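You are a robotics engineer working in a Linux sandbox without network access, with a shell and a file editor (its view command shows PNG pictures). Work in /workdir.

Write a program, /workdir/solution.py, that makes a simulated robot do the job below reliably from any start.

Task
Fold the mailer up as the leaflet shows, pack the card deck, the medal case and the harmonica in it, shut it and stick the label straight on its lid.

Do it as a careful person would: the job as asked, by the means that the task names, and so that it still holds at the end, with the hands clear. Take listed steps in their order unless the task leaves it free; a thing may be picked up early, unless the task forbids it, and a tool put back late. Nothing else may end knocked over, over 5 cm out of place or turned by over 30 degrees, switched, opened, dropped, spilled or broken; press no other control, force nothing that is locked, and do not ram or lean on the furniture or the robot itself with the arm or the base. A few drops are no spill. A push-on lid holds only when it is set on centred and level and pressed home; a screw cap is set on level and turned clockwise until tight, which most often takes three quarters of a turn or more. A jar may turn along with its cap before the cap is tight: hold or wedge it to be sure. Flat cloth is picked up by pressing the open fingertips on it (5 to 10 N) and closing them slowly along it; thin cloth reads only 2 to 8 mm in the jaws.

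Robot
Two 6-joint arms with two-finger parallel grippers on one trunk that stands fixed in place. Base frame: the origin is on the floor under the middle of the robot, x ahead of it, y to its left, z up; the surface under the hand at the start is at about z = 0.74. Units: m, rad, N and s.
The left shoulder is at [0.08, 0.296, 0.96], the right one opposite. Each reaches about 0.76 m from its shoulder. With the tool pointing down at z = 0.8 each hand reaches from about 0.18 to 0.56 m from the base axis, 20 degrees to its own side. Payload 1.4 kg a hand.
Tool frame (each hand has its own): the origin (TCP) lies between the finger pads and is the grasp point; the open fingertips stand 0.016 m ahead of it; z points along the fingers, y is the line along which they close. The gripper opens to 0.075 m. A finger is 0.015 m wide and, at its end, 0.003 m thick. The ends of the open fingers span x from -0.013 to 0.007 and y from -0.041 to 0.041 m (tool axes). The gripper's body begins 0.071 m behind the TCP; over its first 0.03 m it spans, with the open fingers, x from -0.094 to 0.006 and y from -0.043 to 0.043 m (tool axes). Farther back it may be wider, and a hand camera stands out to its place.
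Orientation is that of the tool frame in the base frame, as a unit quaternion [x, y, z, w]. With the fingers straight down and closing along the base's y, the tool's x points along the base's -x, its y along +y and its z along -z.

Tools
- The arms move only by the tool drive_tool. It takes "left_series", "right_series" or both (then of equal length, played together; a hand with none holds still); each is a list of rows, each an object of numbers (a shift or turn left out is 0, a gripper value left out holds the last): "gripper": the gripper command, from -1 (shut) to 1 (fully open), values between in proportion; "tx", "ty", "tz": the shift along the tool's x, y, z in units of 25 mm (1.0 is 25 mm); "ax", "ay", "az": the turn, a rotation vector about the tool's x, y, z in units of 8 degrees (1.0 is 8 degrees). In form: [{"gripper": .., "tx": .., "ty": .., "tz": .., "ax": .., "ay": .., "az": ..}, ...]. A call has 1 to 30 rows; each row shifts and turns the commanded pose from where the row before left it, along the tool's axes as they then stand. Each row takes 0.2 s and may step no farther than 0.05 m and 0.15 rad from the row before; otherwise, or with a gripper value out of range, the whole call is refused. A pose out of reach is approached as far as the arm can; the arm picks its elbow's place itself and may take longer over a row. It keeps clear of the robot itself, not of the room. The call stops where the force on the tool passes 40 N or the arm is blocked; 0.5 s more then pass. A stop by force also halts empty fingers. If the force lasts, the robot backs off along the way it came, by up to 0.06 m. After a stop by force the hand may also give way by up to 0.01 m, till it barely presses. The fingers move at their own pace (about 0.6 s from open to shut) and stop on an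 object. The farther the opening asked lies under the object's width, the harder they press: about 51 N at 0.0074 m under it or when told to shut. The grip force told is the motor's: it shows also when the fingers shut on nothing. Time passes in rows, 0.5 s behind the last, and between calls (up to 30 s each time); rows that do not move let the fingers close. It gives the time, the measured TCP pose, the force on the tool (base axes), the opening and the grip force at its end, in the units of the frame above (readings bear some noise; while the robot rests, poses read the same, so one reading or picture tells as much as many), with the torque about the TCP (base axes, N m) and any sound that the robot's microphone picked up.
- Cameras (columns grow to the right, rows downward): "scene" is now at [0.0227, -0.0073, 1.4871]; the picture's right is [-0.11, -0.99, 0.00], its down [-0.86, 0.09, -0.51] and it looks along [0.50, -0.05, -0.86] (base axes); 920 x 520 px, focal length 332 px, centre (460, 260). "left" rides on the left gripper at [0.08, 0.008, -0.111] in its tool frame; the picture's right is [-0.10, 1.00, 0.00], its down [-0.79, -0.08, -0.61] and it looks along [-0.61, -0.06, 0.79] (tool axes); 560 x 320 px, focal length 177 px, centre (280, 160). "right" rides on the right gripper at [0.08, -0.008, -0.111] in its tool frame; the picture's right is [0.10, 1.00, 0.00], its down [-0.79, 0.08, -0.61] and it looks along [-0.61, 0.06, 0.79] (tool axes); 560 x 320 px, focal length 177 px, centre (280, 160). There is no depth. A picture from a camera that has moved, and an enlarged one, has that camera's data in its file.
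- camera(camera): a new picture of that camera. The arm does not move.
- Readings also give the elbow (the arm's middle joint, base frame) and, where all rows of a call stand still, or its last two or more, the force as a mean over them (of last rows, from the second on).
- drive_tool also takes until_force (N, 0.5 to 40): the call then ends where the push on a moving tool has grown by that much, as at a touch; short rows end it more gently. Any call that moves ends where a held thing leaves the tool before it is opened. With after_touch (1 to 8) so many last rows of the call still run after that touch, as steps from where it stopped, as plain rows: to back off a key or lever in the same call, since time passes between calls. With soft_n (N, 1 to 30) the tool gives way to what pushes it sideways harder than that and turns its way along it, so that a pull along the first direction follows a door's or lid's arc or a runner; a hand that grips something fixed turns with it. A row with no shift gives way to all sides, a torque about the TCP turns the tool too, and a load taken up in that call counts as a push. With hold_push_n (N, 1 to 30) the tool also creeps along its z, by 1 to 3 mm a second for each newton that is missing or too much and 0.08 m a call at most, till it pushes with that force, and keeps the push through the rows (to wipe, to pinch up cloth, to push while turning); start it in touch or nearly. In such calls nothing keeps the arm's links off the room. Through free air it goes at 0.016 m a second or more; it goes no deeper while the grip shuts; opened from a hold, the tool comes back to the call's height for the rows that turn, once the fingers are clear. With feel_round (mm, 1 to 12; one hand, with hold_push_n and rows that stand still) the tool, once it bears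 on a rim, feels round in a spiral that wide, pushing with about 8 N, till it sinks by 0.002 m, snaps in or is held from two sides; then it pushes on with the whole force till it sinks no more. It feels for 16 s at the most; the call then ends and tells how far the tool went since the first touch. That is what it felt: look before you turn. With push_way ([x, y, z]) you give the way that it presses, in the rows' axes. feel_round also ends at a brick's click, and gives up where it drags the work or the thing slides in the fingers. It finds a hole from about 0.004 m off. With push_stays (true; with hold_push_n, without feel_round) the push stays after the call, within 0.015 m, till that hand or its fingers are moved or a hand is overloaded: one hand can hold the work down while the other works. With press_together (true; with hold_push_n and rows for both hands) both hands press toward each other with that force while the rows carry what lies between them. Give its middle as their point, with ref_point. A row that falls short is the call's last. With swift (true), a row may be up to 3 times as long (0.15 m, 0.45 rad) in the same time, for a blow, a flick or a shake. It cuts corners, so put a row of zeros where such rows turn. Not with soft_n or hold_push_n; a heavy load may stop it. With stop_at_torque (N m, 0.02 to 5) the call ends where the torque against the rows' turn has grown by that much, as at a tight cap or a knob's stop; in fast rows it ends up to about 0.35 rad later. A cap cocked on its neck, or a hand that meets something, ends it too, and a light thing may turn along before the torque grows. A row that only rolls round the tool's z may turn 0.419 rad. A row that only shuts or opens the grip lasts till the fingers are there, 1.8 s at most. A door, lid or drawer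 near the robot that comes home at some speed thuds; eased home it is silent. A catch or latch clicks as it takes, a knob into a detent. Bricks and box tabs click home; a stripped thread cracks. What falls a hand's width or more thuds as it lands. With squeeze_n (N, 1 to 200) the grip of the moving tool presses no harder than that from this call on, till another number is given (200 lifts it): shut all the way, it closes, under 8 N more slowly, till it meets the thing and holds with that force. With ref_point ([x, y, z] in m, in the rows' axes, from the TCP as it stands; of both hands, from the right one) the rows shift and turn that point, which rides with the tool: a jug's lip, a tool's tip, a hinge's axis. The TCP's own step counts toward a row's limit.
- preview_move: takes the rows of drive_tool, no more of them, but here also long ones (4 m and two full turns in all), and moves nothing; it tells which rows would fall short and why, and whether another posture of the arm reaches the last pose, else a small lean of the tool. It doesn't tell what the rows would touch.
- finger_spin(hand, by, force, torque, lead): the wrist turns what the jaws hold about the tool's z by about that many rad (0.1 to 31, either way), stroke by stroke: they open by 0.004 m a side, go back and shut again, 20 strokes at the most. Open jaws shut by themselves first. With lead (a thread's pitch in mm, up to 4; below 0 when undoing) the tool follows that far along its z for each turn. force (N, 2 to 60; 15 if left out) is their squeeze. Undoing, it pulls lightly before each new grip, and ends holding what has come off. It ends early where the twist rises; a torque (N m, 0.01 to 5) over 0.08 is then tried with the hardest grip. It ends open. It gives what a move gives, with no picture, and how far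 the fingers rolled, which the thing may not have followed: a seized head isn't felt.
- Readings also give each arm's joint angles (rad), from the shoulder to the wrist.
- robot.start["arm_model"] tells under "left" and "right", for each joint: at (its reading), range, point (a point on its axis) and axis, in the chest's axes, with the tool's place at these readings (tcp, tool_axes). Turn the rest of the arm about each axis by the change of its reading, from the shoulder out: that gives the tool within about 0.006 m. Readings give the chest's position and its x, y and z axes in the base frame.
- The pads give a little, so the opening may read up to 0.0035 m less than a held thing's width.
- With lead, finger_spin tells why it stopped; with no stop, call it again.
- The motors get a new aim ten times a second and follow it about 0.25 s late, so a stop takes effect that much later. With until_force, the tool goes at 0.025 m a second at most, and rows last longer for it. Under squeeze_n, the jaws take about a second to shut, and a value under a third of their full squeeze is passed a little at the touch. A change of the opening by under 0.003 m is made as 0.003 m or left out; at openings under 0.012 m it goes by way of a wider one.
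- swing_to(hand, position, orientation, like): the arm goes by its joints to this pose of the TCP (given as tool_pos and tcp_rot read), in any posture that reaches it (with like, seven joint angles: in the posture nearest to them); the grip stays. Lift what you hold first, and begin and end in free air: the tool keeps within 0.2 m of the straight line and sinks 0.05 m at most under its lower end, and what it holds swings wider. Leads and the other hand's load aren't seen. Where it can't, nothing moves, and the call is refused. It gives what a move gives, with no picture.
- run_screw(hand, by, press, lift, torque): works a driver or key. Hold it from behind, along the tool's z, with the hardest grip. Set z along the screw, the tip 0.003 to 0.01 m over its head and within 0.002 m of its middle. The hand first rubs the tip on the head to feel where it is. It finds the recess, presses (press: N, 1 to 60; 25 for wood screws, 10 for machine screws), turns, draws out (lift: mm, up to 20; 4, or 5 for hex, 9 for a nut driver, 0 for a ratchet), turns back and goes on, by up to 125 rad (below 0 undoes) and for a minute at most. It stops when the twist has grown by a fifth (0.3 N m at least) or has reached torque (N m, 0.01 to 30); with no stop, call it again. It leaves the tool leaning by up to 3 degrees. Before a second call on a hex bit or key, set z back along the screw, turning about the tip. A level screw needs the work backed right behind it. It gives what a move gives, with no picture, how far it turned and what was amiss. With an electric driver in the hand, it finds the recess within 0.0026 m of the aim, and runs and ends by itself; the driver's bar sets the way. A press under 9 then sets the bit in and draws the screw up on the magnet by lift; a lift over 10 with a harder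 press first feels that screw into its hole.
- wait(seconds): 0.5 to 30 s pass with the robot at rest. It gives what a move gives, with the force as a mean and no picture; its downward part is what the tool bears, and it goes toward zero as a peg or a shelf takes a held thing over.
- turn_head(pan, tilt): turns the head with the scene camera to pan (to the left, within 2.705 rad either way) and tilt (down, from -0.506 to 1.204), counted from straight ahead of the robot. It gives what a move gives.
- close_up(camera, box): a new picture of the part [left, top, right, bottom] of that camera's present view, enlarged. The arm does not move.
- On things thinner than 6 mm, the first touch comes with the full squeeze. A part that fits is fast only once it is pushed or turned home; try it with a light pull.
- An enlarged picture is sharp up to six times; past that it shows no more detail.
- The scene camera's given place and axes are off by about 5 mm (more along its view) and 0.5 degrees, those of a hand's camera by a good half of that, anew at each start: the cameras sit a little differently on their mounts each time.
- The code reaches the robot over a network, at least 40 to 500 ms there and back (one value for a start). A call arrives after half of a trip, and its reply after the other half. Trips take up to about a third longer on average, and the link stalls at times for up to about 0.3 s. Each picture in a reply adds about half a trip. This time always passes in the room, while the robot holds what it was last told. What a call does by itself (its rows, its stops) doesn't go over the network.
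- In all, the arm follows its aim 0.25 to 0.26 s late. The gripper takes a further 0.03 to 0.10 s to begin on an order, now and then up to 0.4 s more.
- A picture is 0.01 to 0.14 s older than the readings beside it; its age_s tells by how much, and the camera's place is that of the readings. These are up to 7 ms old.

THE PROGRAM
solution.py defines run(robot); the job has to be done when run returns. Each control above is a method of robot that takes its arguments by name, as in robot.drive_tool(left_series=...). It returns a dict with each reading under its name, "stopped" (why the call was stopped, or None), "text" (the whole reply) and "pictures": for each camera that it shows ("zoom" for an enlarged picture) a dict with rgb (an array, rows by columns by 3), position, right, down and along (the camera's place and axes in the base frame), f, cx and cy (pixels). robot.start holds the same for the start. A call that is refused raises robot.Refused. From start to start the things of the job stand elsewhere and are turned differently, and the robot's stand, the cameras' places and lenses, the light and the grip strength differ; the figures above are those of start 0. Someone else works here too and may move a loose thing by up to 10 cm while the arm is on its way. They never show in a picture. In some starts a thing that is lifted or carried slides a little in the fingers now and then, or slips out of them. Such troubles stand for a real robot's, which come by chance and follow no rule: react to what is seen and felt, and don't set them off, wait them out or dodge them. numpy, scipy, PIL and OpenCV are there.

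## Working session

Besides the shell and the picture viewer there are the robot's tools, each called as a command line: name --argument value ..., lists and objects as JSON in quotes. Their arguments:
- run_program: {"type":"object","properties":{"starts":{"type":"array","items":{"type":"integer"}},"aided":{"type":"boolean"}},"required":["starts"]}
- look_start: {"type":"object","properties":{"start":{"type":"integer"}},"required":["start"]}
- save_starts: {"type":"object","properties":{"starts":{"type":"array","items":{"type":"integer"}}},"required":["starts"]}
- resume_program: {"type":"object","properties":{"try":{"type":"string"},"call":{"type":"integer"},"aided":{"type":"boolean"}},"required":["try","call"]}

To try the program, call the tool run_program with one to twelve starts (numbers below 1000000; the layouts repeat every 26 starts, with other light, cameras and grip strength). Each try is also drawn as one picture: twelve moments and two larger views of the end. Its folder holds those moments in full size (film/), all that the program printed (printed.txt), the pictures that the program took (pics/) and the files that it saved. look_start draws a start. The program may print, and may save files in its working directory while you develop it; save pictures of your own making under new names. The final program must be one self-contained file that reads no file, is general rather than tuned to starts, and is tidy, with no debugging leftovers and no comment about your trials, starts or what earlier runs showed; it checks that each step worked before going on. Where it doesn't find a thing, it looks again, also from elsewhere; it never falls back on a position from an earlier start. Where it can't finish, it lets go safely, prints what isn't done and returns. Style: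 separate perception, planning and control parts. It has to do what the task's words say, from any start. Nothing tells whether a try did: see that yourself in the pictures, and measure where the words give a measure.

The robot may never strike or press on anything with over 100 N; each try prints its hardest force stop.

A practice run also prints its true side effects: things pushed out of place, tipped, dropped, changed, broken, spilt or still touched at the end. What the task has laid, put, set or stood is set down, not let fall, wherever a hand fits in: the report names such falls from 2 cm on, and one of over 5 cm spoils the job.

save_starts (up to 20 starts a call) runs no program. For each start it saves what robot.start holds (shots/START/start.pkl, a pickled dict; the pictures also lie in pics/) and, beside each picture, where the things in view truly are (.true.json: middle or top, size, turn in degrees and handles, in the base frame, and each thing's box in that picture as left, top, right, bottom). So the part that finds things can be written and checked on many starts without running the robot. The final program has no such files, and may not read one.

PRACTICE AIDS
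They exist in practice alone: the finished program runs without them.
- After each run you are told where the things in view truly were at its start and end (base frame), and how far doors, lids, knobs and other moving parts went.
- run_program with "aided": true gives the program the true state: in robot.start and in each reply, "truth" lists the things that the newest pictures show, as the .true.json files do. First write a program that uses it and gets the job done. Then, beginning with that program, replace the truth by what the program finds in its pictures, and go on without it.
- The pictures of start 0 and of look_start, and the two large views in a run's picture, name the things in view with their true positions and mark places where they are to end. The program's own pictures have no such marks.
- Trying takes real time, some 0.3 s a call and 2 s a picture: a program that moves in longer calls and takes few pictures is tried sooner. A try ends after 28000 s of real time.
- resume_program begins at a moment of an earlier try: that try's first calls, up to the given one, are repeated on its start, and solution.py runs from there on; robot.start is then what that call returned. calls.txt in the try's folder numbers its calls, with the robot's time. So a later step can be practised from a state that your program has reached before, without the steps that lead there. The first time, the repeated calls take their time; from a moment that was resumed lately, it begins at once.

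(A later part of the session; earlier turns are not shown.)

```bash
cd /workdir && cat src/g5_lid.py src/g6_label.py src/h_run.py src/e4_label.py
```

```text
# ======================================================================
# The job: packing and shutting the box
# ======================================================================

def place_box(bench):
    """Bring the open box to where it is packed and shut."""
    for _ in range(3):
        if is_near(bench.mailer, bench.stations["lid"], 0.012, 3):
            return
        bench.let_go(slide_box(bench, box_grips(SIDES), bench.stations["lid"])[0])
        bench.look(slid=0.008)
    raise Setback("the box cannot be moved into place")


def pack(bench):
    place_box(bench)
    room = bench.room
    for name in [name for name in ITEMS if name not in bench.packed]:
        if not lies_in(bench.mailer, room.blocks[name]):
            below = sum(ITEMS[other][2] for other in bench.packed)
            way = (*packing_places(bench.mailer, room.blocks[name], below), 0.1 - below, ["base"])
            if plan_transfer(room, name, *way)[3] < 0.002:
                move_item(bench, name, *parking_places(room, name, ground_under(bench.mailer)))
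            move_item(bench, name, *way)
        bench.packed.append(name)
        del room.blocks[name]
        bench.stand_back()
        bench.look({"lid": (bench.mailer.angles["lid"], 6)}, slid=0.008)


def bend_wings(bench):
    """Each hand holds a wing, and they bend them in by turns."""
    paths = {side: wing_crank(bench.mailer, side) for side in SIDES}
    bench.pinch(0.024, **{side: path[0] for side, path in paths.items()})
    bench.control.follow(0.012, **{side: path[:1] for side, path in paths.items()})
    for side, path in paths.items():
        bench.control.move(side, *path, *path[-1:4:-1], pace=0.012)
    bench.room.mailer = bench.mailer.folded(dict.fromkeys(WINGS, 52))
    bench.let_go(*SIDES, opening=0.024)
    bench.look({**dict.fromkeys(WINGS, (52, 12)), "lid": (bench.mailer.angles["lid"], 6)}, SIDES)


def bend_tuck(bench):
    mailer, path = bench.mailer, tuck_crank(bench.mailer)
    bench.pinch(left=wall_pinch(mailer, "left"))
    bench.control.move("left", wall_pinch(mailer, "left", 10))
    bench.pinch(0.024, right=path[0])
    bench.control.move("right", *path, pace=0.012)
    bench.control.wait(10)
    bench.room.mailer = mailer.folded({"tuck flap": 62, "lid": -5})
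    bench.control.move("right", tuck_crank(bench.mailer)[0], pace=0.012)
    bench.let_go("right", opening=0.024)
    bench.let_go("left")
    bench.look({"tuck flap": (65, 12), "lid": (-8, 8)}, ["right"])


def lower_lid(bench):
    """Take the lid down till its wings are caught between the side walls."""
    control, paths = bench.control, {side: lid_carry(bench.mailer, side) for side in SIDES}
    for side, path in paths.items():
        bench.travel(side, path[0].drawn_back(0.035))
    control.follow(**{side: path[:9] for side, path in paths.items()})
    if max(np.linalg.norm(hand.miss()) for hand in bench.hands.values()) > 0.013:
        control.follow(**{side: [path[5].slack(), path[0], path[0].drawn_back(0.035)] for side, path in paths.items()})
        raise Setback("the lid does not come down")
    control.follow(**{side: path[9:] for side, path in paths.items()})
    control.wait(12)
    control.follow(**{side: [path[-2].slack(), *(path[-4].slack(out * bench.mailer.way(SIGN[side], 0, 0.5)) for out in (0, 0.012, 0.05))]
                      for side, path in paths.items()})
    bench.look({**dict.fromkeys(WINGS, (85, 14)), "tuck flap": (66, 8), "lid": (35, 12)}, SIDES, 0.006)


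def hold_corner(bench):
    """Press the box down by a corner; gives the way by which the hand is to leave."""
    hold = corner_hold(bench.mailer)
    away = hold.slack(0.02 * EZ - 0.04 * bench.mailer.way(1, 0, 0))
    bench.travel("left", away)
    bench.control.move("left", hold.slack(0.008 * EZ), hold.slack(), hold)
    return hold.slack(), away


def press_lid(bench, pressing):
    bench.control.move("right", *pressing, pace=0.006)
    bench.control.wait(3)
    bench.release("right")
    bench.stand_back()
    bench.look({"lid": (80, 15), "tuck flap": (80, 20)}, slid=0.008)


def tuck_in(bench):
    leading, pressing = tucking(bench.mailer)
    leaving = hold_corner(bench)
    bench.travel("right", leading[0].but(0.015 * EZ))
    bench.control.move("right", *leading, *pressing[:2], pace=0.006)
    bench.control.move("left", *leaving)
    press_lid(bench, pressing[2:])


def raise_lid(bench):
    path, front = lid_raising(bench.mailer), bench.mailer.way(0, -1, 0)
    leaving = hold_corner(bench)
    go_under(bench, "right", path, front)
    back_off(bench, "right", path, front, 0.5)
    bench.control.move("left", *leaving)
    bench.stand_back()
    bench.look({"lid": (38, 12), "tuck flap": (58, 12), **dict.fromkeys(WINGS, (85, 10))}, slid=0.008)


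def shut_lid(bench):
    for _ in range(12):
        lid, tuck = bench.mailer.angles["lid"], bench.mailer.angles["tuck flap"]
        wings = min(bench.mailer.angles[wing] for wing in WINGS)
        if lid > 85 and tuck > 78:
            return
        if lid < 20 and not is_near(bench.mailer, bench.stations["lid"], 0.025, 7):
            place_box(bench)
        elif lid > 55 and lid + tuck > 155:
            pressing = tucking(bench.mailer)[1]
            bench.travel("right", pressing[0].slack(0.015 * EZ))
            press_lid(bench, pressing)
        elif lid > 50:
            raise_lid(bench)
        elif wings < 35:
            bend_wings(bench)
        elif tuck < 40:
            bend_tuck(bench)
        elif wings < 75 or lid < 20:
            lower_lid(bench)
        else:
            tuck_in(bench)
    raise Setback("the lid does not shut")


# ======================================================================
# The job: the label
# ======================================================================

def shift_shut_box(bench, goal):
    """Slide the shut box between a fingertip of each hand."""
    stages, paths = stages_to(bench.mailer, goal), {}
    for side, sign in SIGN.items():
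        touches = [Touch(box.point(sign * 0.1, 0, 0.04), box.way(-sign, 0, 0), 5 * box.way(-sign, 0, 0), box) for box in stages]
        paths[side], _ = plan_pokes(bench.room, side, touches, 3)
        if paths[side] is None:
            raise Setback("the box cannot be shifted")
    for side, path in paths.items():
        bench.travel(side, path[0].slack(-0.004 * path[0].force + 0.01 * EZ))
    bench.control.follow(**{side: [path[0].slack(-0.001 * path[0].force), *path, path[-1].slack(),
                                   path[-1].slack(-0.004 * path[-1].force + 0.02 * EZ)] for side, path in paths.items()})
    bench.room.mailer = stages[-1]
    bench.stand_back()
    bench.look(slid=0.008)


def take_label(bench, grip, bend):
    for _ in range(4):
        label = bench.label
        bench.travel("right", label_taking(label, grip, bend)[0][0].but(0.015 * EZ), 0.012)
        if not sight_thing(bench, "label", bench.eyes.from_hand("right"), label[:3, 3], (0.03, 0.03)):
            find_things(bench, ["label"])
        elif np.abs(bench.label - label)[:2, 3].max() < 0.012:
            closing, peeling = label_taking(bench.label, grip, bend)
            bench.control.move("right", *closing, pace=0.006)
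            bench.control.move("right", *peeling)
            return
    raise Setback("the label is not to be seen from the hand")


def label_on_lid(bench):
    """The label's frame in that of its place on the lid, or None if it is not seen there."""
    goal = bench.mailer.pose @ LABEL_ON_LID
    view = bench.eyes.close_up(goal[:3, 3], 0.1)
    label, score = find_label(view, goal, (0.04, 0.04), np.arange(-30, 31, 3), view.card | view.table)
    return inverse(goal) @ label if score > 0.6 else None


def stick_label(bench):
    """The label clings to the fingers, so the left hand pins it to the lid before they let go."""
    if label_on_lid(bench) is not None:
        return
    grip, taking_bend, laying_bend, box = plan_label(bench.room, bench.label)
    if box is not bench.mailer:
        shift_shut_box(bench, box)
    laying, leaving = label_laying(bench.mailer, grip, laying_bend)
    pin, _ = plan_pokes(bench.room, "left", label_dabs(bench.mailer, [(-0.01, 0.028)], 6), 2,
                        postures_on(bench.hands["right"], laying[-1:] + leaving, 4))
    if pin is None:
        raise Setback("the label cannot be pinned")
    take_label(bench, grip, taking_bend)
    bench.travel("right", laying[0].but(0.02 * EZ))
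    bench.control.move("right", *laying, pace=0.005)
    bench.press("left", pin[1])
    bench.control.move("right", *leaving, pace=0.005)
    bench.release("left")
    bench.stand_back()
    if label_on_lid(bench) is None:
        raise Setback("the label is not on the lid")


def press_label(bench):
    """Press the whole label down, from its far end to its near one."""
    label = label_on_lid(bench)
    if label is None:
        raise Setback("the label is not on the lid")
    grid = [(x * (-1) ** k, y, 0) for k, y in enumerate(np.linspace(0.036, -0.036, 5)) for x in (-0.024, 0, 0.024)]
    path, _ = plan_pokes(bench.room, "right", label_dabs(bench.mailer, place(label, grid)[:, :2]), 2)
    if path is None:
        raise Setback("the label is out of reach")
    bench.travel("right", path[0].but(0.015 * EZ))
    bench.control.move("right", *[w for k, w in enumerate(path) for _ in range(1 + (k % 3 == 1))], pace=0.012)
    bench.release("right")
    bench.stand_back()


# ======================================================================
# The job: its steps
# ======================================================================

def side_creases(side):
    return ["front wall", "back wall"] + [side + part for part in (" front ear", " back ear", *ROLL)]


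# Each step goes on from whatever state the mailer is in; the creases are those that it may leave changed.
STEPS = (("find the mailer", find_mailer, None),
         ("calibrate the left arm", lambda bench: calibrate(bench, "left"), None),
         ("calibrate the right arm", lambda bench: calibrate(bench, "right"), None),
         ("make room for the mailer", clear_ground, None),
         ("lay the blank ready", lay_blank, None),
         ("fold the long walls", fold_long_walls, ["base", "front wall", "back wall", "lid"]),
         ("fold the right side", lambda bench: fold_side(bench, "right"), side_creases("right")),
         ("fold the left side", lambda bench: fold_side(bench, "left"), side_creases("left")),
         ("pack the items", pack, ["lid"]),
         ("shut the lid", shut_lid, ["lid", "tuck flap", *WINGS]),
         ("stick the label on", stick_label, ["lid"]),
         ("press the label down", press_label, ["lid"]))
TRIES = 5


def recover(bench, creases):
    """After a setback: take the hands away and see anew how the mailer and a lost item lie."""
    bench.stand_back()
    if creases:
        find_mailer_again(bench, creases)
    if bench.lost:
        lost, bench.lost = bench.lost, None
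        with suppress(Setback):
            find_things(bench, [lost])


def carry_out(bench, step, creases):
    """Try a step till it works; gives what stood in its way the last time, or None."""
    trouble = None
    for _ in range(TRIES):
        try:
            if trouble:
                recover(bench, creases)
            step(bench)
            return None
        except (Setback, bench.robot.Refused) as setback:
            trouble = str(setback)
    return trouble


def run(robot):
    bench = Bench(robot)
    for number, (name, step, creases) in enumerate(STEPS):
        trouble = carry_out(bench, step, creases)
        if trouble:
            bench.stand_back()
            print(f"Stopped, as {trouble}. Not done: " + "; ".join(name for name, _, _ in STEPS[number:]) + ".")
            return
    print("The mailer is folded, packed, shut and labelled.")


# ======================================================================
# Planning: strokes that take and lay the label
# ======================================================================
# The right hand bites the label's overhanging end. A grip is the fingers' skew and the side that the camera is on.

LABEL_BITE, LABEL_OVERHANG, LABEL_DROOP = 0.012, 0.024, 8
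LABEL_ON_LID = frame(origin=(0.02, 0, 0.0735))


def label_axes(label, grip, bend):
    """Tool axes on the end of a label, when that end is bent up by an angle; and the way to the upper finger."""
    (skew, flip), bent = grip, label[:3, :3] @ turned(EX, -bend)
    along = bent @ turned(EZ, skew) @ EY
    return aimed(along, flip * np.cross(bent[:, 2], along)), bent[:, 2]


def label_taking(label, grip, bend):
    """The lower finger gets under the label's end and lifts it to the upper one; then the label is peeled off."""
    (axes, up), slope = label_axes(label, grip, bend), label[:3, :3] @ turned(EX, -bend) @ EY
    under = place(label, [0, -LABEL[1] / 2 - 0.003, 0]) + LABEL_BITE * slope
    lifted = place(label, [0, LABEL_OVERHANG - LABEL[1] / 2, 0]) - (LABEL_OVERHANG - LABEL_BITE) * slope
    closing = [Waypoint(axes, tip, fingertip(axes, -up, opening), opening) for tip, opening in (
        (under - 0.007 * up - 0.025 * axes[:, 2], 0.04), (under - 0.007 * up, 0.04), (under, 0.036), (lifted, 0.016))]
    shut = Waypoint(axes, lifted, opening=0)
    return closing + [shut] * 3, [shut.but(rise * EZ - 0.2 * rise * label[:3, 1]) for rise in (0.02, 0.05, 0.08)]


def label_laying(mailer, grip, bend):
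    """The label's far end meets the lid first, and the rest is let down from there; then the fingers leave."""
    goal, free = mailer.pose @ LABEL_ON_LID, LABEL[1] - LABEL_BITE
    axes, touch = label_axes(goal, grip, bend)[0], free * np.sin(np.radians(bend + LABEL_DROOP))
    laying = [Waypoint(axes, place(goal, [0, LABEL[1] / 2 - np.sqrt((chord * free) ** 2 - z ** 2), z]), opening=0)
              for z, chord in zip(np.linspace(touch, 0.012, 4), (1, 0.975, 0.975, 0.99))]
    loose = laying[-1].but(0.004 * EZ, opening=0.012)
    leaving = [loose] * 3 + [loose.but(-0.028 * goal[:3, 1]), loose.but(0.035 * EZ - 0.035 * goal[:3, 1])]
    return [laying[0].but(0.025 * EZ)] + laying, leaving


def label_dabs(mailer, spots, force=5):
    """Touches that press on spots of the label, with a hop before each and after the last."""
    tops = place(mailer.pose @ LABEL_ON_LID, [(x, y, 0) for x, y in spots])
    return [Touch(top + rise * EZ, -EZ, -push * EZ, mailer) for top in tops for rise, push in ((0.012, 0), (0, force), (0.012, 0))]
```

```bash
cd /workdir && grep -E "PROBE" runs/085_start*/log.txt | cut -c1-170 | head -90; cat dev/mk; cat exp/t2.py
```

```text
runs/085_start0/log.txt:   PROBE start 88.5
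runs/085_start0/log.txt:   PROBE (0, 0.001, 30) load 89.7 True
runs/085_start0/log.txt:   PROBE rest 90.0 True
runs/085_start0/log.txt:   PROBE (0, 0.008, 40) load 89.1 True
runs/085_start0/log.txt:   PROBE rest 89.7 True
runs/085_start0/log.txt:   PROBE (0, 0.018, 40) load 88.8 True
runs/085_start0/log.txt:   PROBE rest 89.4 True
runs/085_start10/log.txt:   PROBE start 80.6
runs/085_start10/log.txt:   PROBE (0, 0.018, 40) load 88.2 True
runs/085_start10/log.txt:   PROBE rest 88.4 True
runs/085_start10/log.txt:   PROBE (-10, 0, 40) load 94.2 True
runs/085_start10/log.txt:   PROBE rest 94.8 True
runs/085_start10/log.txt:   PROBE (-10, 0.01, 40) load 94.7 True
runs/085_start10/log.txt:   PROBE rest 93.7 True
runs/085_start16/log.txt:   PROBE start 88.3
runs/085_start16/log.txt:   PROBE (0, 0.018, 40) load 88.9 True
runs/085_start16/log.txt:   PROBE rest 89.3 True
runs/085_start16/log.txt:   PROBE (-10, 0, 40) load 94.2 True
runs/085_start16/log.txt:   PROBE rest 94.8 True
runs/085_start16/log.txt:   PROBE (-10, 0.01, 40) load 94.8 True
runs/085_start16/log.txt:   PROBE rest 94.9 True
runs/085_start17/log.txt:   PROBE start 80.4
runs/085_start17/log.txt:   PROBE (-10, 0, 40) load 94.5 True
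runs/085_start17/log.txt:   PROBE rest 94.8 True
runs/085_start17/log.txt:   PROBE (-10, 0.01, 40) load 94.4 True
runs/085_start17/log.txt:   PROBE rest 94.8 True
runs/085_start17/log.txt:   PROBE (0, 0.001, 30) load 93.9 True
runs/085_start17/log.txt:   PROBE rest 93.7 True
runs/085_start19/log.txt:   PROBE start 81.3
runs/085_start19/log.txt:   PROBE (-10, 0.01, 40) load 94.2 True
runs/085_start19/log.txt:   PROBE rest 94.8 True
runs/085_start19/log.txt:   PROBE (0, 0.001, 30) load 93.1 True
runs/085_start19/log.txt:   PROBE rest 93.1 True
runs/085_start19/log.txt:   PROBE (0, 0.008, 40) load 92.2 True
runs/085_start19/log.txt:   PROBE rest 92.2 True
runs/085_start21/log.txt:   PROBE start 88.3
runs/085_start21/log.txt:   PROBE (0, 0.018, 40) load 88.7 True
runs/085_start21/log.txt:   PROBE rest 89.3 True
runs/085_start21/log.txt:   PROBE (-10, 0, 40) load 94.4 True
runs/085_start21/log.txt:   PROBE rest 94.8 True
runs/085_start21/log.txt:   PROBE (-10, 0.01, 40) load 94.2 True
runs/085_start21/log.txt:   PROBE rest 94.9 True
runs/085_start25/log.txt:   PROBE start 85.1
runs/085_start25/log.txt:   PROBE (-10, 0, 40) load 94.9 True
runs/085_start25/log.txt:   PROBE rest 94.9 True
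runs/085_start25/log.txt:   PROBE (-10, 0.01, 40) load 94.4 True
runs/085_start25/log.txt:   PROBE rest 94.8 True
runs/085_start25/log.txt:   PROBE (0, 0.001, 30) load 93.7 True
runs/085_start25/log.txt:   PROBE rest 93.6 True
runs/085_start3/log.txt:   PROBE start 80.4
runs/085_start3/log.txt:   PROBE (0, 0.008, 40) load 88.7 True
runs/085_start3/log.txt:   PROBE rest 89.3 True
runs/085_start3/log.txt:   PROBE (0, 0.018, 40) load 88.7 True
runs/085_start3/log.txt:   PROBE rest 89.1 True
runs/085_start3/log.txt:   PROBE (-10, 0, 40) load 94.9 True
runs/085_start3/log.txt:   PROBE rest 94.9 True
runs/085_start4/log.txt:   PROBE start 88.4
runs/085_start4/log.txt:   PROBE (0, 0.001, 30) load 90.4 True
runs/085_start4/log.txt:   PROBE rest 90.2 True
runs/085_start4/log.txt:   PROBE (0, 0.008, 40) load 89.3 True
runs/085_start4/log.txt:   PROBE rest 89.9 True
runs/085_start4/log.txt:   PROBE (0, 0.018, 40) load 89.1 True
runs/085_start4/log.txt:   PROBE rest 89.5 True
runs/085_start8/log.txt:   PROBE start 74.7
runs/085_start8/log.txt:   PROBE (0, 0.008, 40) load 89.7 True
runs/085_start8/log.txt:   PROBE rest 89.7 True
runs/085_start8/log.txt:   PROBE (0, 0.018, 40) load 89.5 True
runs/085_start8/log.txt:   PROBE rest 89.4 True
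runs/085_start8/log.txt:   PROBE (-10, 0, 40) load 94.9 True
runs/085_start8/log.txt:   PROBE rest 94.9 True
#!/usr/bin/env python3
# usage: dev/mk exp [run:checkpoint[:start]] -> solution.py
import sys,glob,base64,os,pickle
os.chdir('/workdir');a=sys.argv[1:]
src=''.join(open(f).read() for f in sorted(glob.glob('src/*.py'))+['dev/h2.py'])
S=[]
for x in a[1:]:
    r,c=x.split(':');f=glob.glob('runs/%03d_start%s/cp_%s.pkl'%(int(r.split('_')[0]),(r+'_*').split('_')[1],c))[0];b=open(f,'rb').read()
    S.append(base64.b64encode(b).decode());print('resume',os.path.dirname(f),'call',pickle.loads(b)['n'])
src+='\nSTATES=%r\n'%S
for e in a[0].split('+'): src+='\n'+open(f'exp/{e}.py').read()
open('solution.py','w').write(src);compile(src,'solution.py','exec')
_fwo = fold_wall_over
def fold_wall_over(b, wall, *a): checkpoint(b, '5_' + wall[:4]); _fwo(b, wall, *a)
_rs = roll_side
def roll_side(b, side): checkpoint(b, '%d_roll' % (6 + (side == 'left'))); _rs(b, side)
def run(robot): VERBOSE[0] = 1; go(robot)
```

```bash
cd /workdir && cat src/a_geo.py; sed -n 1,80p src/e1_room.py
```

```text
from contextlib import suppress

import numpy as np
import cv2
from scipy.ndimage import map_coordinates
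from scipy.optimize import least_squares
from scipy.spatial.transform import Rotation

# ======================================================================
# Geometry
# ======================================================================

EX, EY, EZ = np.eye(3)
SIDES = ("left", "right")
TABLE_Z = 0.74


def unit(v):
    v = np.asarray(v, float)
    return v / np.maximum(np.linalg.norm(v, axis=-1, keepdims=True), 1e-12)


def dot(a, b):
    return np.sum(a * b, axis=-1)


def rotation(vector):
    """Rotation matrix of a rotation vector (rad); also for a stack of them."""
    return Rotation.from_rotvec(vector).as_matrix()


def rotation_vector(matrix):
    return Rotation.from_matrix(matrix).as_rotvec()


def turned(axis, degrees):
    """Matrix of a turn about a unit axis; also for a stack of angles."""
    x, y, z = axis
    cross = np.array([[0, -z, y], [z, 0, -x], [-y, x, 0]], float)
    angle = np.radians(degrees)[..., None, None]
    return np.eye(3) + np.sin(angle) * cross + (1 - np.cos(angle)) * cross @ cross


def frame(axes=np.eye(3), origin=(0, 0, 0)):
    """Homogeneous transform; axes and origin may be stacks."""
    axes, origin = np.asarray(axes, float), np.asarray(origin, float)
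    result = np.zeros(np.broadcast_shapes(axes.shape[:-2], origin.shape[:-1]) + (4, 4))
    result[..., :3, :3] = axes
    result[..., :3, 3] = origin
    result[..., 3, 3] = 1
    return result


def inverse(T):
    axes = np.swapaxes(T[..., :3, :3], -1, -2)
    return frame(axes, -(axes @ T[..., :3, 3:])[..., 0])


def place(T, points):
    """Points given in the frame T, in the frame that T is given in."""
    points = np.asarray(points, float)
    if points.ndim == 1:
        return T[..., :3, :3] @ points + T[..., :3, 3]
    return points @ np.swapaxes(T[..., :3, :3], -1, -2) + T[..., None, :3, 3]


def level(x, y, yaw, z=TABLE_Z):
    """The frame of a thing that lies level; also for stacks."""
    return frame(turned(EZ, yaw), np.stack(np.broadcast_arrays(x, y, z), -1))


def yaw_of(T):
    return np.degrees(np.arctan2(T[..., 1, 0], T[..., 0, 0]))


def ramp(rows, step):
    """Rows filled in between the given ones, about `step` apart in their first column."""
    rows = np.array(rows, float)
    firsts = np.linspace(rows[0, 0], rows[-1, 0], int((rows[-1, 0] - rows[0, 0]) / step) + 2)
    return np.transpose([np.interp(firsts, rows[:, 0], column) for column in rows.T])


def wrap(degrees, period=360):
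    return (degrees + period / 2) % period - period / 2


# ======================================================================
# Planning: room for the arms
# ======================================================================

ARM_GAP = 0.02
FINGER_COUNT = 2 * len(FINGER_SPHERES)
BULKY = np.r_[0:FINGER_COUNT:3, FINGER_COUNT:FINGER_COUNT + len(BODY_SPHERES)]


def leaning(toward, degrees):
    """Straight down, leant by so many degrees toward a level direction."""
    angle = np.radians(degrees)[..., None]
    return unit(toward) * np.sin(angle) - EZ * np.cos(angle)


def aimed(along, edge):
    """Tool axes: the fingers point along `along`, their straight edge (and the camera) faces `edge`."""
    z = unit(along)
    x = unit(edge - dot(edge, z)[..., None] * z)
    return np.stack([x, np.cross(z, x), z], -1)


def fingertip(axes, toward, opening):
    """The tool point at the end of the inner face of the finger that lies toward `toward`."""
    return TIP + EY * np.sign(axes[:, 1] @ toward) * opening / 2


class Waypoint:
    """A tool point brought to a place, with a jaw opening and a force that the tool is to exert there."""

    def __init__(self, axes, target, point=TIP, opening=None, force=(0, 0, 0)):
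        self.axes, self.target, self.point = axes, np.array(target, float), np.array(point, float)
        self.opening, self.force = opening, np.array(force, float)

    @property
    def pose(self):
        return frame(self.axes, self.target - self.axes @ self.point)

    def but(self, shift=(0, 0, 0), **changes):
        values = {**vars(self), **changes}
        values["target"] = values["target"] + np.asarray(shift, float)
        return Waypoint(**values)

    def slack(self, shift=(0, 0, 0), **changes):
        """The same without a force."""
        return self.but(shift, force=(0, 0, 0), **changes)

    def drawn_back(self, distance, **changes):
        return self.slack(-distance * self.axes[:, 2], **changes)

    def toward(self, other, share):
        turn = rotation_vector(self.axes.T @ other.axes)
        begin = place(self.pose, other.point)
        opening = other.opening
        if opening is not None and self.opening is not None and self.opening > 0:
            opening = self.opening + (opening - self.opening) * share
        return Waypoint(self.axes @ rotation(turn * share), begin + (other.target - begin) * share, other.point,
                        opening, self.force + (other.force - self.force) * share)


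def from_body(centres):
    """Distances of an arm's spheres from the robot's body, less the berth that it wants; the camera's is wider."""
    distances = np.minimum(PLATFORM.distance(centres), TRUNK.distance(centres)) - ARM_GAP
    distances[..., FINGER_COUNT] -= 0.03
    return distances


class Room:
    """What the arms have to keep clear of."""

    def __init__(self, hands):
        self.hands = hands
        self.mailer = None
        self.table = None
        self.blocks = {}

    def gaps(self, side, q, opening, mailer=None, skip=(), other=None):
        """Clearances of the fingers and of the rest of the arm, by obstacle, for stacks of joint angles."""
```

```bash
cd /workdir && cat dev/h2.py exp/dbg.py exp/all.py; grep -nE "SETBACK|GAVE|FAILED|STOP|REFUSED|NOWAY" runs/085_start*/log.txt | cut -c1-200
```

```text
# ---------------------------------------------------------------- dev harness
import pickle, base64, time, traceback
np.set_printoptions(suppress=True, linewidth=200)
LOG = open('log.txt', 'w')
def log(*a): print(*a, file=LOG, flush=True)
def mm(v): return np.round(np.asarray(v) * 1e3, 1) if np.ndim(v) else round(float(v) * 1e3, 1)
def short(n): return ''.join(w[0] for w in n.split()).upper() if n != 'lid' else 'LID'
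class Spy:
    def __init__(s, robot, n0=0):
        s._r = robot; s.start = robot.start; s.Refused = robot.Refused; s.n = n0; s.T = {}; s.fresh = {}; s.last = robot.start; s.seen = set(); s.pics = 0
        s.note(robot.start)
    def note(s, r):
        t = r.get('truth') or []
        if isinstance(t, dict): t = t.get('things', [])
        if t: s.fresh = {x['name']: x for x in t}; s.T.update(s.fresh)
        for l in r.get('text', '').split('\n'):
            if l.strip() and not l.startswith(('time', 'left_', 'right_', 'chest', 'head pan', 'left joints allow', 'stops so far', 'right joints allow', 'taken')) and 'of its own' not in l and 'pic' not in l:
                log('   TEXT', s.n, l[:200])
        if r.get('stopped'): log('   STOP', s.n, r['stopped'])
    def __getattr__(s, name):
        f = getattr(s._r, name)
        def call(**k):
            try: r = f(**k)
            except s.Refused as e: log('   REFUSED', s.n, name, str(e)[:200]); raise
            s.n += 1; s.note(r); s.pics += name in ('camera', 'close_up')
            if 'left_tool_pos' in r: s.last = r
            return r
        return call
def freeze(o, memo):
    if isinstance(o, Spy): return ('@robot',)
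    if isinstance(o, dict): return {k: freeze(v, memo) for k, v in o.items()}
    if isinstance(o, list): return [freeze(v, memo) for v in o]
    if type(o).__name__ in globals() and hasattr(o, '__dict__'):
        if id(o) in memo: return ('@ref', id(o))
        memo[id(o)] = 1
        return ('@obj', id(o), type(o).__name__, {k: freeze(v, memo) for k, v in vars(o).items() if not (isinstance(o, View) and np.size(v) > 999)})
    return o
def thaw(o, memo):
    if isinstance(o, dict): return {k: thaw(v, memo) for k, v in o.items()}
    if isinstance(o, list): return [thaw(v, memo) for v in o]
    if isinstance(o, tuple) and len(o) and isinstance(o[0], str) and o[0][0] == '@':
        if o[0] == '@robot': return memo['robot']
        if o[0] == '@obj':
            x = memo[o[1]] = object.__new__(globals()[o[2]]); vars(x).update(thaw(o[3], memo))
        return memo[o[1]]
    return o
def checkpoint(b, name):
    pickle.dump({'n': b.robot.n, 'T': b.robot.T, 'name': name, 'bench': freeze(b, {})}, open(f'cp_{name}.pkl', 'wb'))
    log('CHECKPOINT', name, b.robot.n, 'pics', b.robot.pics, 't %.0f' % b.robot.last.get('time', 0), 'cpu %.0f' % time.process_time())
def make_bench(robot):
    global STATE
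    if robot.start['time'] < 1: return Bench(Spy(robot))
    def off(x):
        b = thaw(pickle.loads(base64.b64decode(x))['bench'], {'robot': None})
        return sum(np.abs(b.hands[s].read_pose[:3, 3] - robot.start[s + '_tool_pos']).sum() for s in SIDES)
    STATE = min(STATES, key=off)
    st = pickle.loads(base64.b64decode(STATE)); spy = Spy(robot, st['n']); spy.T = st['T']
    b = thaw(st['bench'], {'robot': spy}); vars(b).setdefault('tipped', 0); vars(b).setdefault('lost', None)
    for m in (b.mailer, *(b.stations or {}).values()): m.angles.setdefault('base', 0)
    for h in b.hands.values(): vars(h).setdefault('barred', [])
    return b
def log_things(b):
    T = b.robot.T
    for n, P, per in [('mailer', b.mailer.pose, 360), ('label', b.label, 360)] + [(n, b.room.blocks[n].pose, 180) for n in ITEMS if n in b.room.blocks]:
        if n in T and P is not None: log('  THING', n, np.round(P[:2, 3], 3), '%.0f' % yaw_of(P), 'err', mm(P[:2, 3] - T[n]['centre'][:2]), '%.1f' % wrap(yaw_of(P) - T[n]['yaw'], per))
def angles_text(m, T, doubt=None, fresh=()):
    out = []
    for n in CREASES:
        t = T.get('mailer ' + n, {}).get('now') if 'mailer ' + n in fresh else None; a = m.angles[n]
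        if n in (doubt or {}) or (t is not None and abs(t - a) > 3) or (t is None and doubt is None and abs(a) > 3):
            out.append('%s=%.0f' % (short(n), a) + ('' if t is None else '(%.0f)' % t) + ('?%.0f' % doubt[n] if n in (doubt or {}) and doubt[n] > 2 else ''))
    return ' '.join(out)
_measure = Bench.measure
def measure(s, expected, hands, slid):
    fresh = set(); note = s.robot.note
    def note2(r): note(r); fresh.update(s.robot.fresh)
    s.robot.note = note2; m, wrong = _measure(s, expected, hands, slid); del s.robot.note; t = s.robot.T.get('mailer')
    log('  LOOK', s.robot.n, '%.3f %.3f %.1f' % (m.x, m.y, m.yaw), 'e%+.0f,%+.0f,%+.1f' % (*mm(np.subtract((m.x, m.y), t['centre'][:2])), wrap(m.yaw - t['yaw'])) if t else '', 'w%.2f' % wrong, angles_text(m, s.robot.T, {n: 0 for n in expected}, fresh))
    old, s.room.mailer = s.mailer, m; keep(s, 1 + len(hands)); s.room.mailer = old
    return m, wrong
Bench.measure = measure
def trace(name, show=lambda r, *a: ''):
    f = globals()[name]
    def g(*a, **k):
        b = next((x for x in a if isinstance(x, Bench)), None); n = b.robot.n if b else ''
        r = f(*a, **k); log(' ', name, n, *[x for x in a if isinstance(x, str)], show(r, *a)); return r
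    globals()[name] = g
def vec(v): return '(' + ' '.join('%.2f' % x for x in v) + ')'
trace('plan_transfer', lambda r, *a: '%s m%.0f to %s' % (r[0], r[3] * 1e3, vec(r[2][:2, 3])))
trace('plan_pokes', lambda r, *a: 'm%.0f' % (r[1] * 1e3))
trace('plan_stations', lambda r, *a: ' '.join(vec(m.numbers()[:3]) for m in r[0].values()))
trace('measure_blank', lambda r, b, m: '%.3f %.3f %.1f' % tuple(b.mailer.numbers()[:3]) + ' w%.2f' % r[1])
trace('plan_drag', lambda r, room, st: r and '%d/%d span %.2f to %s' % (len(r['left']), len(st), np.linalg.norm(r['left'][0] - r['right'][0]), vec(st[len(r['left']) - 1].numbers()[:3])))
trace('plan_hold', lambda r, *a: r[0] and 'F%.0f o%.0f m%.0f' % (-r[0].force[2], r[0].opening * 1e3, r[1] * 1e3))
trace('plan_label', lambda r, *a: '%s %s %s %s' % (*r[:3], vec(r[3].numbers()[:3])))
trace('label_on_lid', lambda r, b: (r is not None and '%s %.1f' % (mm(r[:2, 3]), yaw_of(r)), {k: v for k, v in b.robot.T.get('label', {}).items() if k in ('centre', 'yaw', 'tilt', 'foot_top_z')}))
trace('find_item', lambda r, *a: '%s %.0f s%.2f' % (vec(r[0].centre[:2]), r[0].yaw, r[1]))
for _n in ('draw_item', 'move_item', 'straighten_back_wall'): trace(_n)
_view = View.__init__
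def view_init(s, picture, *a): _view(s, picture, *a); s.rgb = picture['rgb']; SHOWN.append(s); del SHOWN[:-3]
View.__init__ = view_init; SHOWN = []; BENCHES = []
def overlay(v, b):
    im = np.ascontiguousarray((255 * (v.rgb[..., ::-1] / 255.) ** .8).astype(np.uint8)); k = 920 / im.shape[1]; im = cv2.resize(im, (920, 520), interpolation=cv2.INTER_CUBIC)
    def dots(P, c):
        for p in v.pixels(P[(P - v.eye) @ v.pose[:3, 2] > .02]): cv2.circle(im, tuple(int(x) for x in np.clip((p + .5) * k, -9, 999)), 1, c, -1)
    F = stacked_frames(b.mailer.numbers()); P = np.einsum('nij,nj->ni', F[RIM.panel][:, :3, :3], RIM.points) + F[RIM.panel][:, :3, 3]
    dots(P[nearness(F, v.eye, P - v.eye) < 1 + .004 / np.linalg.norm(P - v.eye, axis=1)], (255, 255, 0))
    for h in b.hands.values(): dots(place(h.pose, [TIP + [x, y * h.opening / 2, 0] for x in (-.005, 0, .005) for y in (-1, 1)]), (0, 0, 255))
    return im
def keep(b, count):
    if not isinstance(b.robot._r.start.get('truth'), type(None)) or 1:
        for i, v in enumerate(SHOWN[-count:]): cv2.imwrite('ov_%03d_%d.jpg' % (b.robot.n, i), overlay(v, b), [1, 85])
def snap(b, *cams):
    for c in cams: b.eyes.from_hand(c) if isinstance(c, str) and c in SIDES else b.eyes.close_up(b.mailer.point(0, 0, .05), .16) if isinstance(c, str) else b.eyes.close_up(c, .06)
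    keep(b, len(cams)); log('  SNAP', b.robot.n, angles_text(b.mailer, b.robot.T, None, b.robot.fresh))
def st(b, side, tag=''):
    h = b.hands[side]; I = inverse(b.mailer.pose); r = lambda v: '(' + ' '.join('%.0f' % x for x in v) + ')'
    log(f"   {b.robot.n:3d} {tag} {side[0]} at{r(1e3 * place(I, place(h.pose, h.goal.point)))} miss{r(1e3 * I[:3, :3] @ h.miss())} F{r(I[:3, :3] @ h.force())} w{h.opening * 1e3:.0f}")
_follow = Controller.follow; VERBOSE = [0]
def follow(s, pace=0.008, **paths):
    _follow(s, pace, **paths)
    if VERBOSE[0] and BENCHES:
        name = [f.name for f in traceback.extract_stack() if f.name not in ('follow', 'move', 'g')][-1]
        for side in paths: st(BENCHES[-1], side, name)
Controller.follow = follow
_init = Setback.__init__
def setback_init(s, *a):
    Exception.__init__(s, *a); log('  SETBACK', BENCHES[-1].robot.n if BENCHES else '', *a, '<', ' '.join(f.name for f in traceback.extract_stack()[-7:-1] if f.name not in ('g', '<lambda>', 'follow', 'move', 'play', 'go', 'run', 'carry_out')))
Setback.__init__ = setback_init
def go(robot, last=99, tries=None):
    global TRIES
    TRIES = tries or TRIES
    b = make_bench(robot); BENCHES.append(b); k0 = int(pickle.loads(base64.b64decode(STATE))['name'].split('_')[0]) if 'STATE' in globals() else 0
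    vars(b.control).setdefault('clicks', 0)
    if b.stations and 'lid' not in b.stations: b.stations['lid'] = Mailer(.425, 0, -90)
    try:
        for k, (name, step, creases) in enumerate(STEPS[:last + 1]):
            if k < k0: continue
            if k > max(2, k0): checkpoint(b, str(k))
            log('==', k, name); trouble = carry_out(b, step, creases)
            if trouble: log('GAVE UP', k, trouble); print('GAVE UP', k, trouble); b.stand_back(); return
        checkpoint(b, str(k + 1)); print('DONE', k)
    except Exception: log('FAILED', b.robot.n, ''.join(l for l in traceback.format_exc().splitlines(True) if not l.startswith('    '))[-700:]); print('CRASH', k)
_tr = Bench.travel
def tr(s, side, w, margin=.02, skip=(), exact=True):
    try: _tr(s, side, w, margin, skip, exact)
    except Setback:
        h = s.hands[side]; q, slack = h.arm.reach(w.pose); op = max(h.opening, w.opening or 0)
        log('   NOWAY slack %.2f' % slack, np.round(h.aim, 2), np.round(q, 2), op)
        for x in (h.aim, q): log('     ', {k: (mm(a), mm(b)) for k, (a, b) in s.room.gaps(side, x, op).items() if min(a, b) < .03})
        raise
Bench.travel = tr
def run(robot): go(robot)
runs/085_start10/log.txt:189:   REFUSED 305 swing_to it found no way there; nothing moved
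runs/085_start10/log.txt:190:  SETBACK 306 the left hand does not get there < let_go send halt
runs/085_start10/log.txt:195:   REFUSED 310 swing_to it found no way there; nothing moved
runs/085_start10/log.txt:196:  SETBACK 311 the left hand does not get there < let_go send halt
runs/085_start10/log.txt:199:   REFUSED 313 swing_to it found no way there; nothing moved
runs/085_start10/log.txt:200:  SETBACK 314 the left hand does not get there < let_go send halt
runs/085_start10/log.txt:249:   REFUSED 386 swing_to it found no way there; nothing moved
runs/085_start10/log.txt:250:  SETBACK 387 the left hand does not get there < send halt
runs/085_start10/log.txt:372:  SETBACK 552 the label is not on the lid < _run_code <module> stick_label
runs/085_start17/log.txt:285:   STOP 438 stopped in row 5 (right hand): the held thing left the tool; the commanded pose is now the measured one
runs/085_start17/log.txt:286:  SETBACK 440 a move was stopped: stopped in row 5 (right hand): the held thing left the tool; the commanded pose is now the measured one < send halt
runs/085_start19/log.txt:228:   STOP 362 stopped in row 3 (left hand): the held thing left the tool; the commanded pose is now the measured one
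runs/085_start19/log.txt:229:  SETBACK 364 a move was stopped: stopped in row 3 (left hand): the held thing left the tool; the commanded pose is now the measured one < send halt
runs/085_start19/log.txt:327:   STOP 496 stopped in row 3 (right hand): the held thing left the tool; the commanded pose is now the measured one
runs/085_start19/log.txt:328:  SETBACK 498 a move was stopped: stopped in row 3 (right hand): the held thing left the tool; the commanded pose is now the measured one < send halt
runs/085_start21/log.txt:60:   STOP 122 stopped in row 7 (right hand): the force on the tool passed its limit at 40 N (the readings are from after the stop); the commanded pose is now the measured one
runs/085_start21/log.txt:61:  SETBACK 124 a move was stopped: stopped in row 7 (right hand): the force on the tool passed its limit at 40 N (the readings are from after the stop); the commanded pose i
runs/085_start25/log.txt:157:  SETBACK 273 the right side does not lock < <module> fold_side
runs/085_start3/log.txt:269:   STOP 412 stopped in row 3 (right hand): the held thing left the tool; the commanded pose is now the measured one
runs/085_start3/log.txt:270:  SETBACK 414 a move was stopped: stopped in row 3 (right hand): the held thing left the tool; the commanded pose is now the measured one < send halt
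```

```bash
cd /workdir && cat src/g3_items.py; sed -n 262,275p runs/085_start3/log.txt | cut -c1-190; echo; sed -n 278,292p runs/085_start17/log.txt | cut -c1-190; echo; sed -n 222,234p runs/085_start19/log.txt | cut -c1-190; echo; sed -n 320,334p runs/085_start19/log.txt | cut -c1-190
```

```text
# ======================================================================
# The job: moving the items and laying the blank ready
# ======================================================================

def holding(pose, opening):
    return Waypoint(pose[:3, :3], place(pose, PAD), PAD, opening)


def holds(hand, item):
    return abs(hand.opening - item.size[1]) < 0.007


def draw_item(bench, name):
    """Drag an item that cannot be grasped to where it can, with a fingertip on its top."""
    item = bench.room.blocks[name]
    side = "left" if item.centre[1] > 0 else "right"
    shift = plan_drawing(bench.room, name)
    spot = place(item.pose, [0.015 * np.sign(shift @ item.pose[:3, 0]), 0, item.size[2] / 2])
    touches = [Touch(spot + shift * share, -EZ, -4 * EZ + 2 * unit(shift) * (share > 0), bench.mailer) for share in np.linspace(0, 1, 6)]
    del bench.room.blocks[name]
    path, _ = plan_pokes(bench.room, side, touches, 3)
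    bench.room.blocks[name] = item
    if path is None:
        raise Setback(f"the {name} is out of reach")
    bench.press(side, path[0])
    bench.control.move(side, *path, pace=0.01)
    bench.release(side)
    find_things(bench, [name])


def pick_up(bench, name, places, costs, lift, skip):
    """Take an item, in a way that suits one of some places for it; gives the hand, the grasp and the place."""
    room, control = bench.room, bench.control
    for _ in range(6):
        side, grasp, goal, margin = plan_transfer(room, name, places, costs, lift, skip)
        if margin < 0.001:
            draw_item(bench, name)
            continue
        item, hand = room.blocks[name], bench.hands[side]
        bench.park(OTHER[side])
        bench.travel(side, holding(item.pose @ grasp, WIDE_OPEN).but(0.04 * EZ))
        if not sight_thing(bench, name, bench.eyes.from_hand(side), item.centre, (0.11, 0.11)):
            find_things(bench, [name])
            continue
        seen = room.blocks[name]
        if np.linalg.norm(seen.centre - item.centre) > 0.015 or abs(seen.yaw - item.yaw) > 12:
            continue
        down = holding(seen.pose @ grasp, WIDE_OPEN)
        control.move(side, down.but(0.025 * EZ), down)
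        control.grip(side, 12)
        if holds(hand, item):
            return side, grasp, goal
        bench.let_go(side, opening=WIDE_OPEN)
    raise Setback(f"the {name} cannot be picked up")


def set_down(bench, side, item, grasp, goal, lift):
    hand, control, down = bench.hands[side], bench.control, holding(goal @ grasp, 0)
    control.move(side, hand.here().but(0.03 * EZ, opening=0))
    bench.travel(side, down.but(lift * EZ), 0.012)
    control.move(side, down.but(0.01 * EZ), pace=0.012)
    control.move(side, down, down.but(force=-2 * EZ), pace=0.005)
    if not holds(hand, item):
        raise Setback("an item has slipped")
    hand.arm.load, control.settings, loose = NO_LOAD, {"squeeze_n": 200}, down.but(opening=item.size[1] + 0.012)
    control.move(side, *[loose.but(force=-EZ)] * 3, loose.but(lift * EZ), pace=0.012)


def move_item(bench, name, places, costs, lift=0.035, skip=()):
    """Carry an item to the best of some places and set it down there; if that fails, put it back."""
    side, grasp, goal = pick_up(bench, name, places, costs, lift, skip)
    hand, item = bench.hands[side], bench.room.blocks.pop(name)
    x, y = item.size[:2] / 2 - 0.01
    hand.arm.load = capsule_spheres([(5, *place(inverse(grasp), [[-x, v, 0], [x, v, 0]]), 0.012) for v in (-y, y)])
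    try:
        set_down(bench, side, item, grasp, goal, lift)
    except Setback:
        bench.lost, goal = name, item.pose
        if holds(hand, item):
            set_down(bench, side, item, grasp, goal, 0.035)
        else:
            goal = level(*hand.pose[:2, 3], item.yaw, item.centre[2])
        raise
    finally:
        bench.room.blocks[name] = Block(goal[:3, 3], yaw_of(goal), item.size)


def clear_ground(bench):
    """Choose where the mailer is to be folded, and move the items that lie in its way."""
    room = bench.room
    find_things(bench, ["label", *ITEMS])
    bench.stations, covered = plan_stations(room)
    swept = [place(stage.pose, spots_on(PANELS, 0.01)) for stage in plan_slide(room, bench.mailer, bench.stations["walls"])]
    ground = Ground(np.concatenate([covered, *swept]))
    for name in ITEMS:
        if ground.gap(room.blocks[name].pose, room.blocks[name].size) < 0.02:
            move_item(bench, name, *parking_places(room, name, ground), skip=bench.mailer.lying())


def drag_along(bench, tracks, force=8):
    """Press two fingertips on the card and lead them along their tracks."""
    paths = {}
    for side, track in tracks.items():
        pulls = 0.55 * force * unit(np.diff(track, axis=0, prepend=track[:1]))
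        paths[side] = [Waypoint(poking(bench.hands[side].arm, spot), spot, TIP, 0, pull - force * EZ)
                       for spot, pull in zip(track, pulls)]
    for side in SIDES:
        bench.park(side)
    for side, path in paths.items():
        bench.travel(side, path[0].slack(0.025 * EZ))
    bench.control.follow(**{side: [path[0].slack(), path[0]] for side, path in paths.items()})
    bench.control.follow(0.012, **paths)
    bench.control.follow(**{side: [path[-1].but(force=-force * EZ), path[-1].slack(), path[-1].slack(0.04 * EZ)]
                            for side, path in paths.items()})


def lay_blank(bench):
    """Drag the flat blank to where its long walls are folded."""
    goal = bench.stations["walls"]
    for _ in range(14):
        measure_blank(bench, find_blank(look_out(bench, LOOKOUTS[0]))[0])
        if is_near(bench.mailer, goal):
            return
        tracks = plan_drag(bench.room, plan_slide(bench.room, bench.mailer, goal))
        if tracks is None:
            break
        drag_along(bench, tracks)
    raise Setback("the blank cannot be dragged into place")
  draw_item 393 harmonica 
  plan_transfer  harmonica right m20 to (0.38 -0.34)
  find_item  harmonica (0.37 -0.32) 13 s0.91
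   407 pick_up r at(326 -22 10) miss(0 -0 -1) F(1 -1 -2) w75
   408 grip r at(326 -23 8) miss(-0 1 1) F(0 -0 -0) w27
   409 set_down r at(327 -22 35) miss(-1 -1 2) F(-0 0 2) w27
   TEXT 412 stopped in row 3 (right hand): the held thing left the tool; the commanded pose is now the measured one
   STOP 412 stopped in row 3 (right hand): the held thing left the tool; the commanded pose is now the measured one
  SETBACK 414 a move was stopped: stopped in row 3 (right hand): the held thing left the tool; the commanded pose is now the measured one < send halt
   415 let_go r at(341 -15 17) miss(0 0 0) F(-0 -0 -0) w16
   416 let_go r at(341 -2 65) miss(0 0 0) F(0 0 0) w16
  LOOK 422 0.419 -0.001 -94.7 e+5,-8,-0.7 w0.06 LID=0 RFE=86(90)
  LOOK 423 0.419 -0.001 -94.6 e+5,-8,-0.6 w0.04 LID=0
  LOOK 424 0.418 -0.001 -94.6 e+4,-8,-0.6 w0.05 LID=0

   426 lower_lid l at(-68 -58 106) miss(2 1 3) F(4 1 -2) w40
   426 lower_lid r at(67 -59 105) miss(-1 2 4) F(-2 0 -1) w39
   428 lower_lid l at(-111 -29 179) miss(0 -0 -1) F(-1 -0 0) w49
   428 lower_lid r at(111 -29 179) miss(-1 0 -0) F(1 -2 -1) w48
  LOOK 431 0.428 -0.003 -94.6 e+5,+7,+0.4 w0.03 LID=35 TF=69(66) LFE=86(90) LLW=88(88) RFE=82(90) RLW=89(88) RIW=95(86)
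   434 hold_corner l at(-98 -52 71) miss(2 2 5) F(1 -0 -9) w0
   TEXT 438 stopped in row 5 (right hand): the held thing left the tool; the commanded pose is now the measured one
   STOP 438 stopped in row 5 (right hand): the held thing left the tool; the commanded pose is now the measured one
  SETBACK 440 a move was stopped: stopped in row 5 (right hand): the held thing left the tool; the commanded pose is now the measured one < send halt
   441 let_go l at(-89 -50 77) miss(1 1 0) F(-0 0 0) w15
   442 let_go l at(-120 -50 115) miss(-0 0 0) F(-2 -1 2) w15
   443 let_go r at(-5 -27 112) miss(1 1 -0) F(0 -0 0) w55
   444 let_go r at(21 -52 146) miss(2 -1 -1) F(1 -2 2) w55
  LOOK 450 0.432 -0.005 -93.7 e+4,+7,+1.3 w0.04 LID=46 TF=67 LFE=86(90) LLW=91(88) RFE=82(90) RLW=89(88) ROW=93(90)
  LOOK 451 0.432 -0.005 -93.7 e+3,+7,+1.3 w0.03 LID=46 TF=67 LFE=86(90) LLW=91(88) RFE=82(90) RLW=89(88) ROW=95(90)

  plan_transfer  card deck left m20 to (0.32 0.34)
  find_item  card deck (0.32 0.34) 50 s0.90
   357 pick_up l at(-332 -131 9) miss(0 1 -0) F(-0 -0 -1) w75
   358 grip l at(-332 -132 7) miss(0 2 1) F(-0 -0 1) w56
   359 set_down l at(-333 -134 35) miss(1 2 2) F(-0 -0 4) w56
   TEXT 362 stopped in row 3 (left hand): the held thing left the tool; the commanded pose is now the measured one
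   STOP 362 stopped in row 3 (left hand): the held thing left the tool; the commanded pose is now the measured one
  SETBACK 364 a move was stopped: stopped in row 3 (left hand): the held thing left the tool; the commanded pose is now the measured one < send halt
   365 let_go l at(-328 -129 12) miss(0 -0 0) F(-0 -0 1) w14
   366 let_go l at(-327 -129 61) miss(-1 0 1) F(-0 0 2) w14
  LOOK 372 0.421 0.001 -94.5 e-1,-2,+0.5 w0.09 LID=1 RFE=85(90) RWT=87(92)
  LOOK 373 0.421 0.001 -94.7 e-1,-2,+0.3 w0.05 LID=2 LFE=79(90) RFE=85(90) RWT=87(92)
  LOOK 374 0.421 0.001 -94.7 e-1,-2,+0.3 w0.04 LID=1 LFE=79(90) RFE=85(90)

   484 lower_lid l at(-68 -58 104) miss(2 2 5) F(3 1 -1) w40
   484 lower_lid r at(67 -60 106) miss(-1 3 3) F(-2 0 -2) w40
   486 lower_lid l at(-111 -29 178) miss(0 0 0) F(-0 0 0) w49
   486 lower_lid r at(110 -30 179) miss(1 1 -1) F(1 0 1) w50
  LOOK 489 0.428 0.000 -94.0 e-0,-2,+0.0 w0.02 LID=35 TF=69(68) LFE=80(90) LLW=88(88) RFE=83(90) RLW=88(88) RIW=94(87)
   492 hold_corner l at(-98 -53 70) miss(2 3 5) F(1 -0 -9) w0
   TEXT 496 stopped in row 3 (right hand): the held thing left the tool; the commanded pose is now the measured one
   STOP 496 stopped in row 3 (right hand): the held thing left the tool; the commanded pose is now the measured one
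  SETBACK 498 a move was stopped: stopped in row 3 (right hand): the held thing left the tool; the commanded pose is now the measured one < send halt
   499 let_go l at(-88 -52 78) miss(0 2 1) F(0 0 -1) w15
   500 let_go l at(-120 -51 117) miss(-0 0 -1) F(-1 -0 1) w15
   501 let_go r at(-4 -23 117) miss(1 1 0) F(0 0 0) w55
   502 let_go r at(22 -47 151) miss(1 -1 0) F(1 -2 2) w55
  LOOK 509 0.433 -0.001 -93.1 e-3,-2,-0.1 w0.03 LID=47 TF=70 LFE=80(90) LLW=85(88) RFE=82(90) RLW=88(88)
  LOOK 510 0.433 -0.001 -93.1 e-3,-2,-0.1 w0.03 LID=48 TF=71 LFE=80(90) LLW=85(88) RFE=82(90) RLW=89(88)
```

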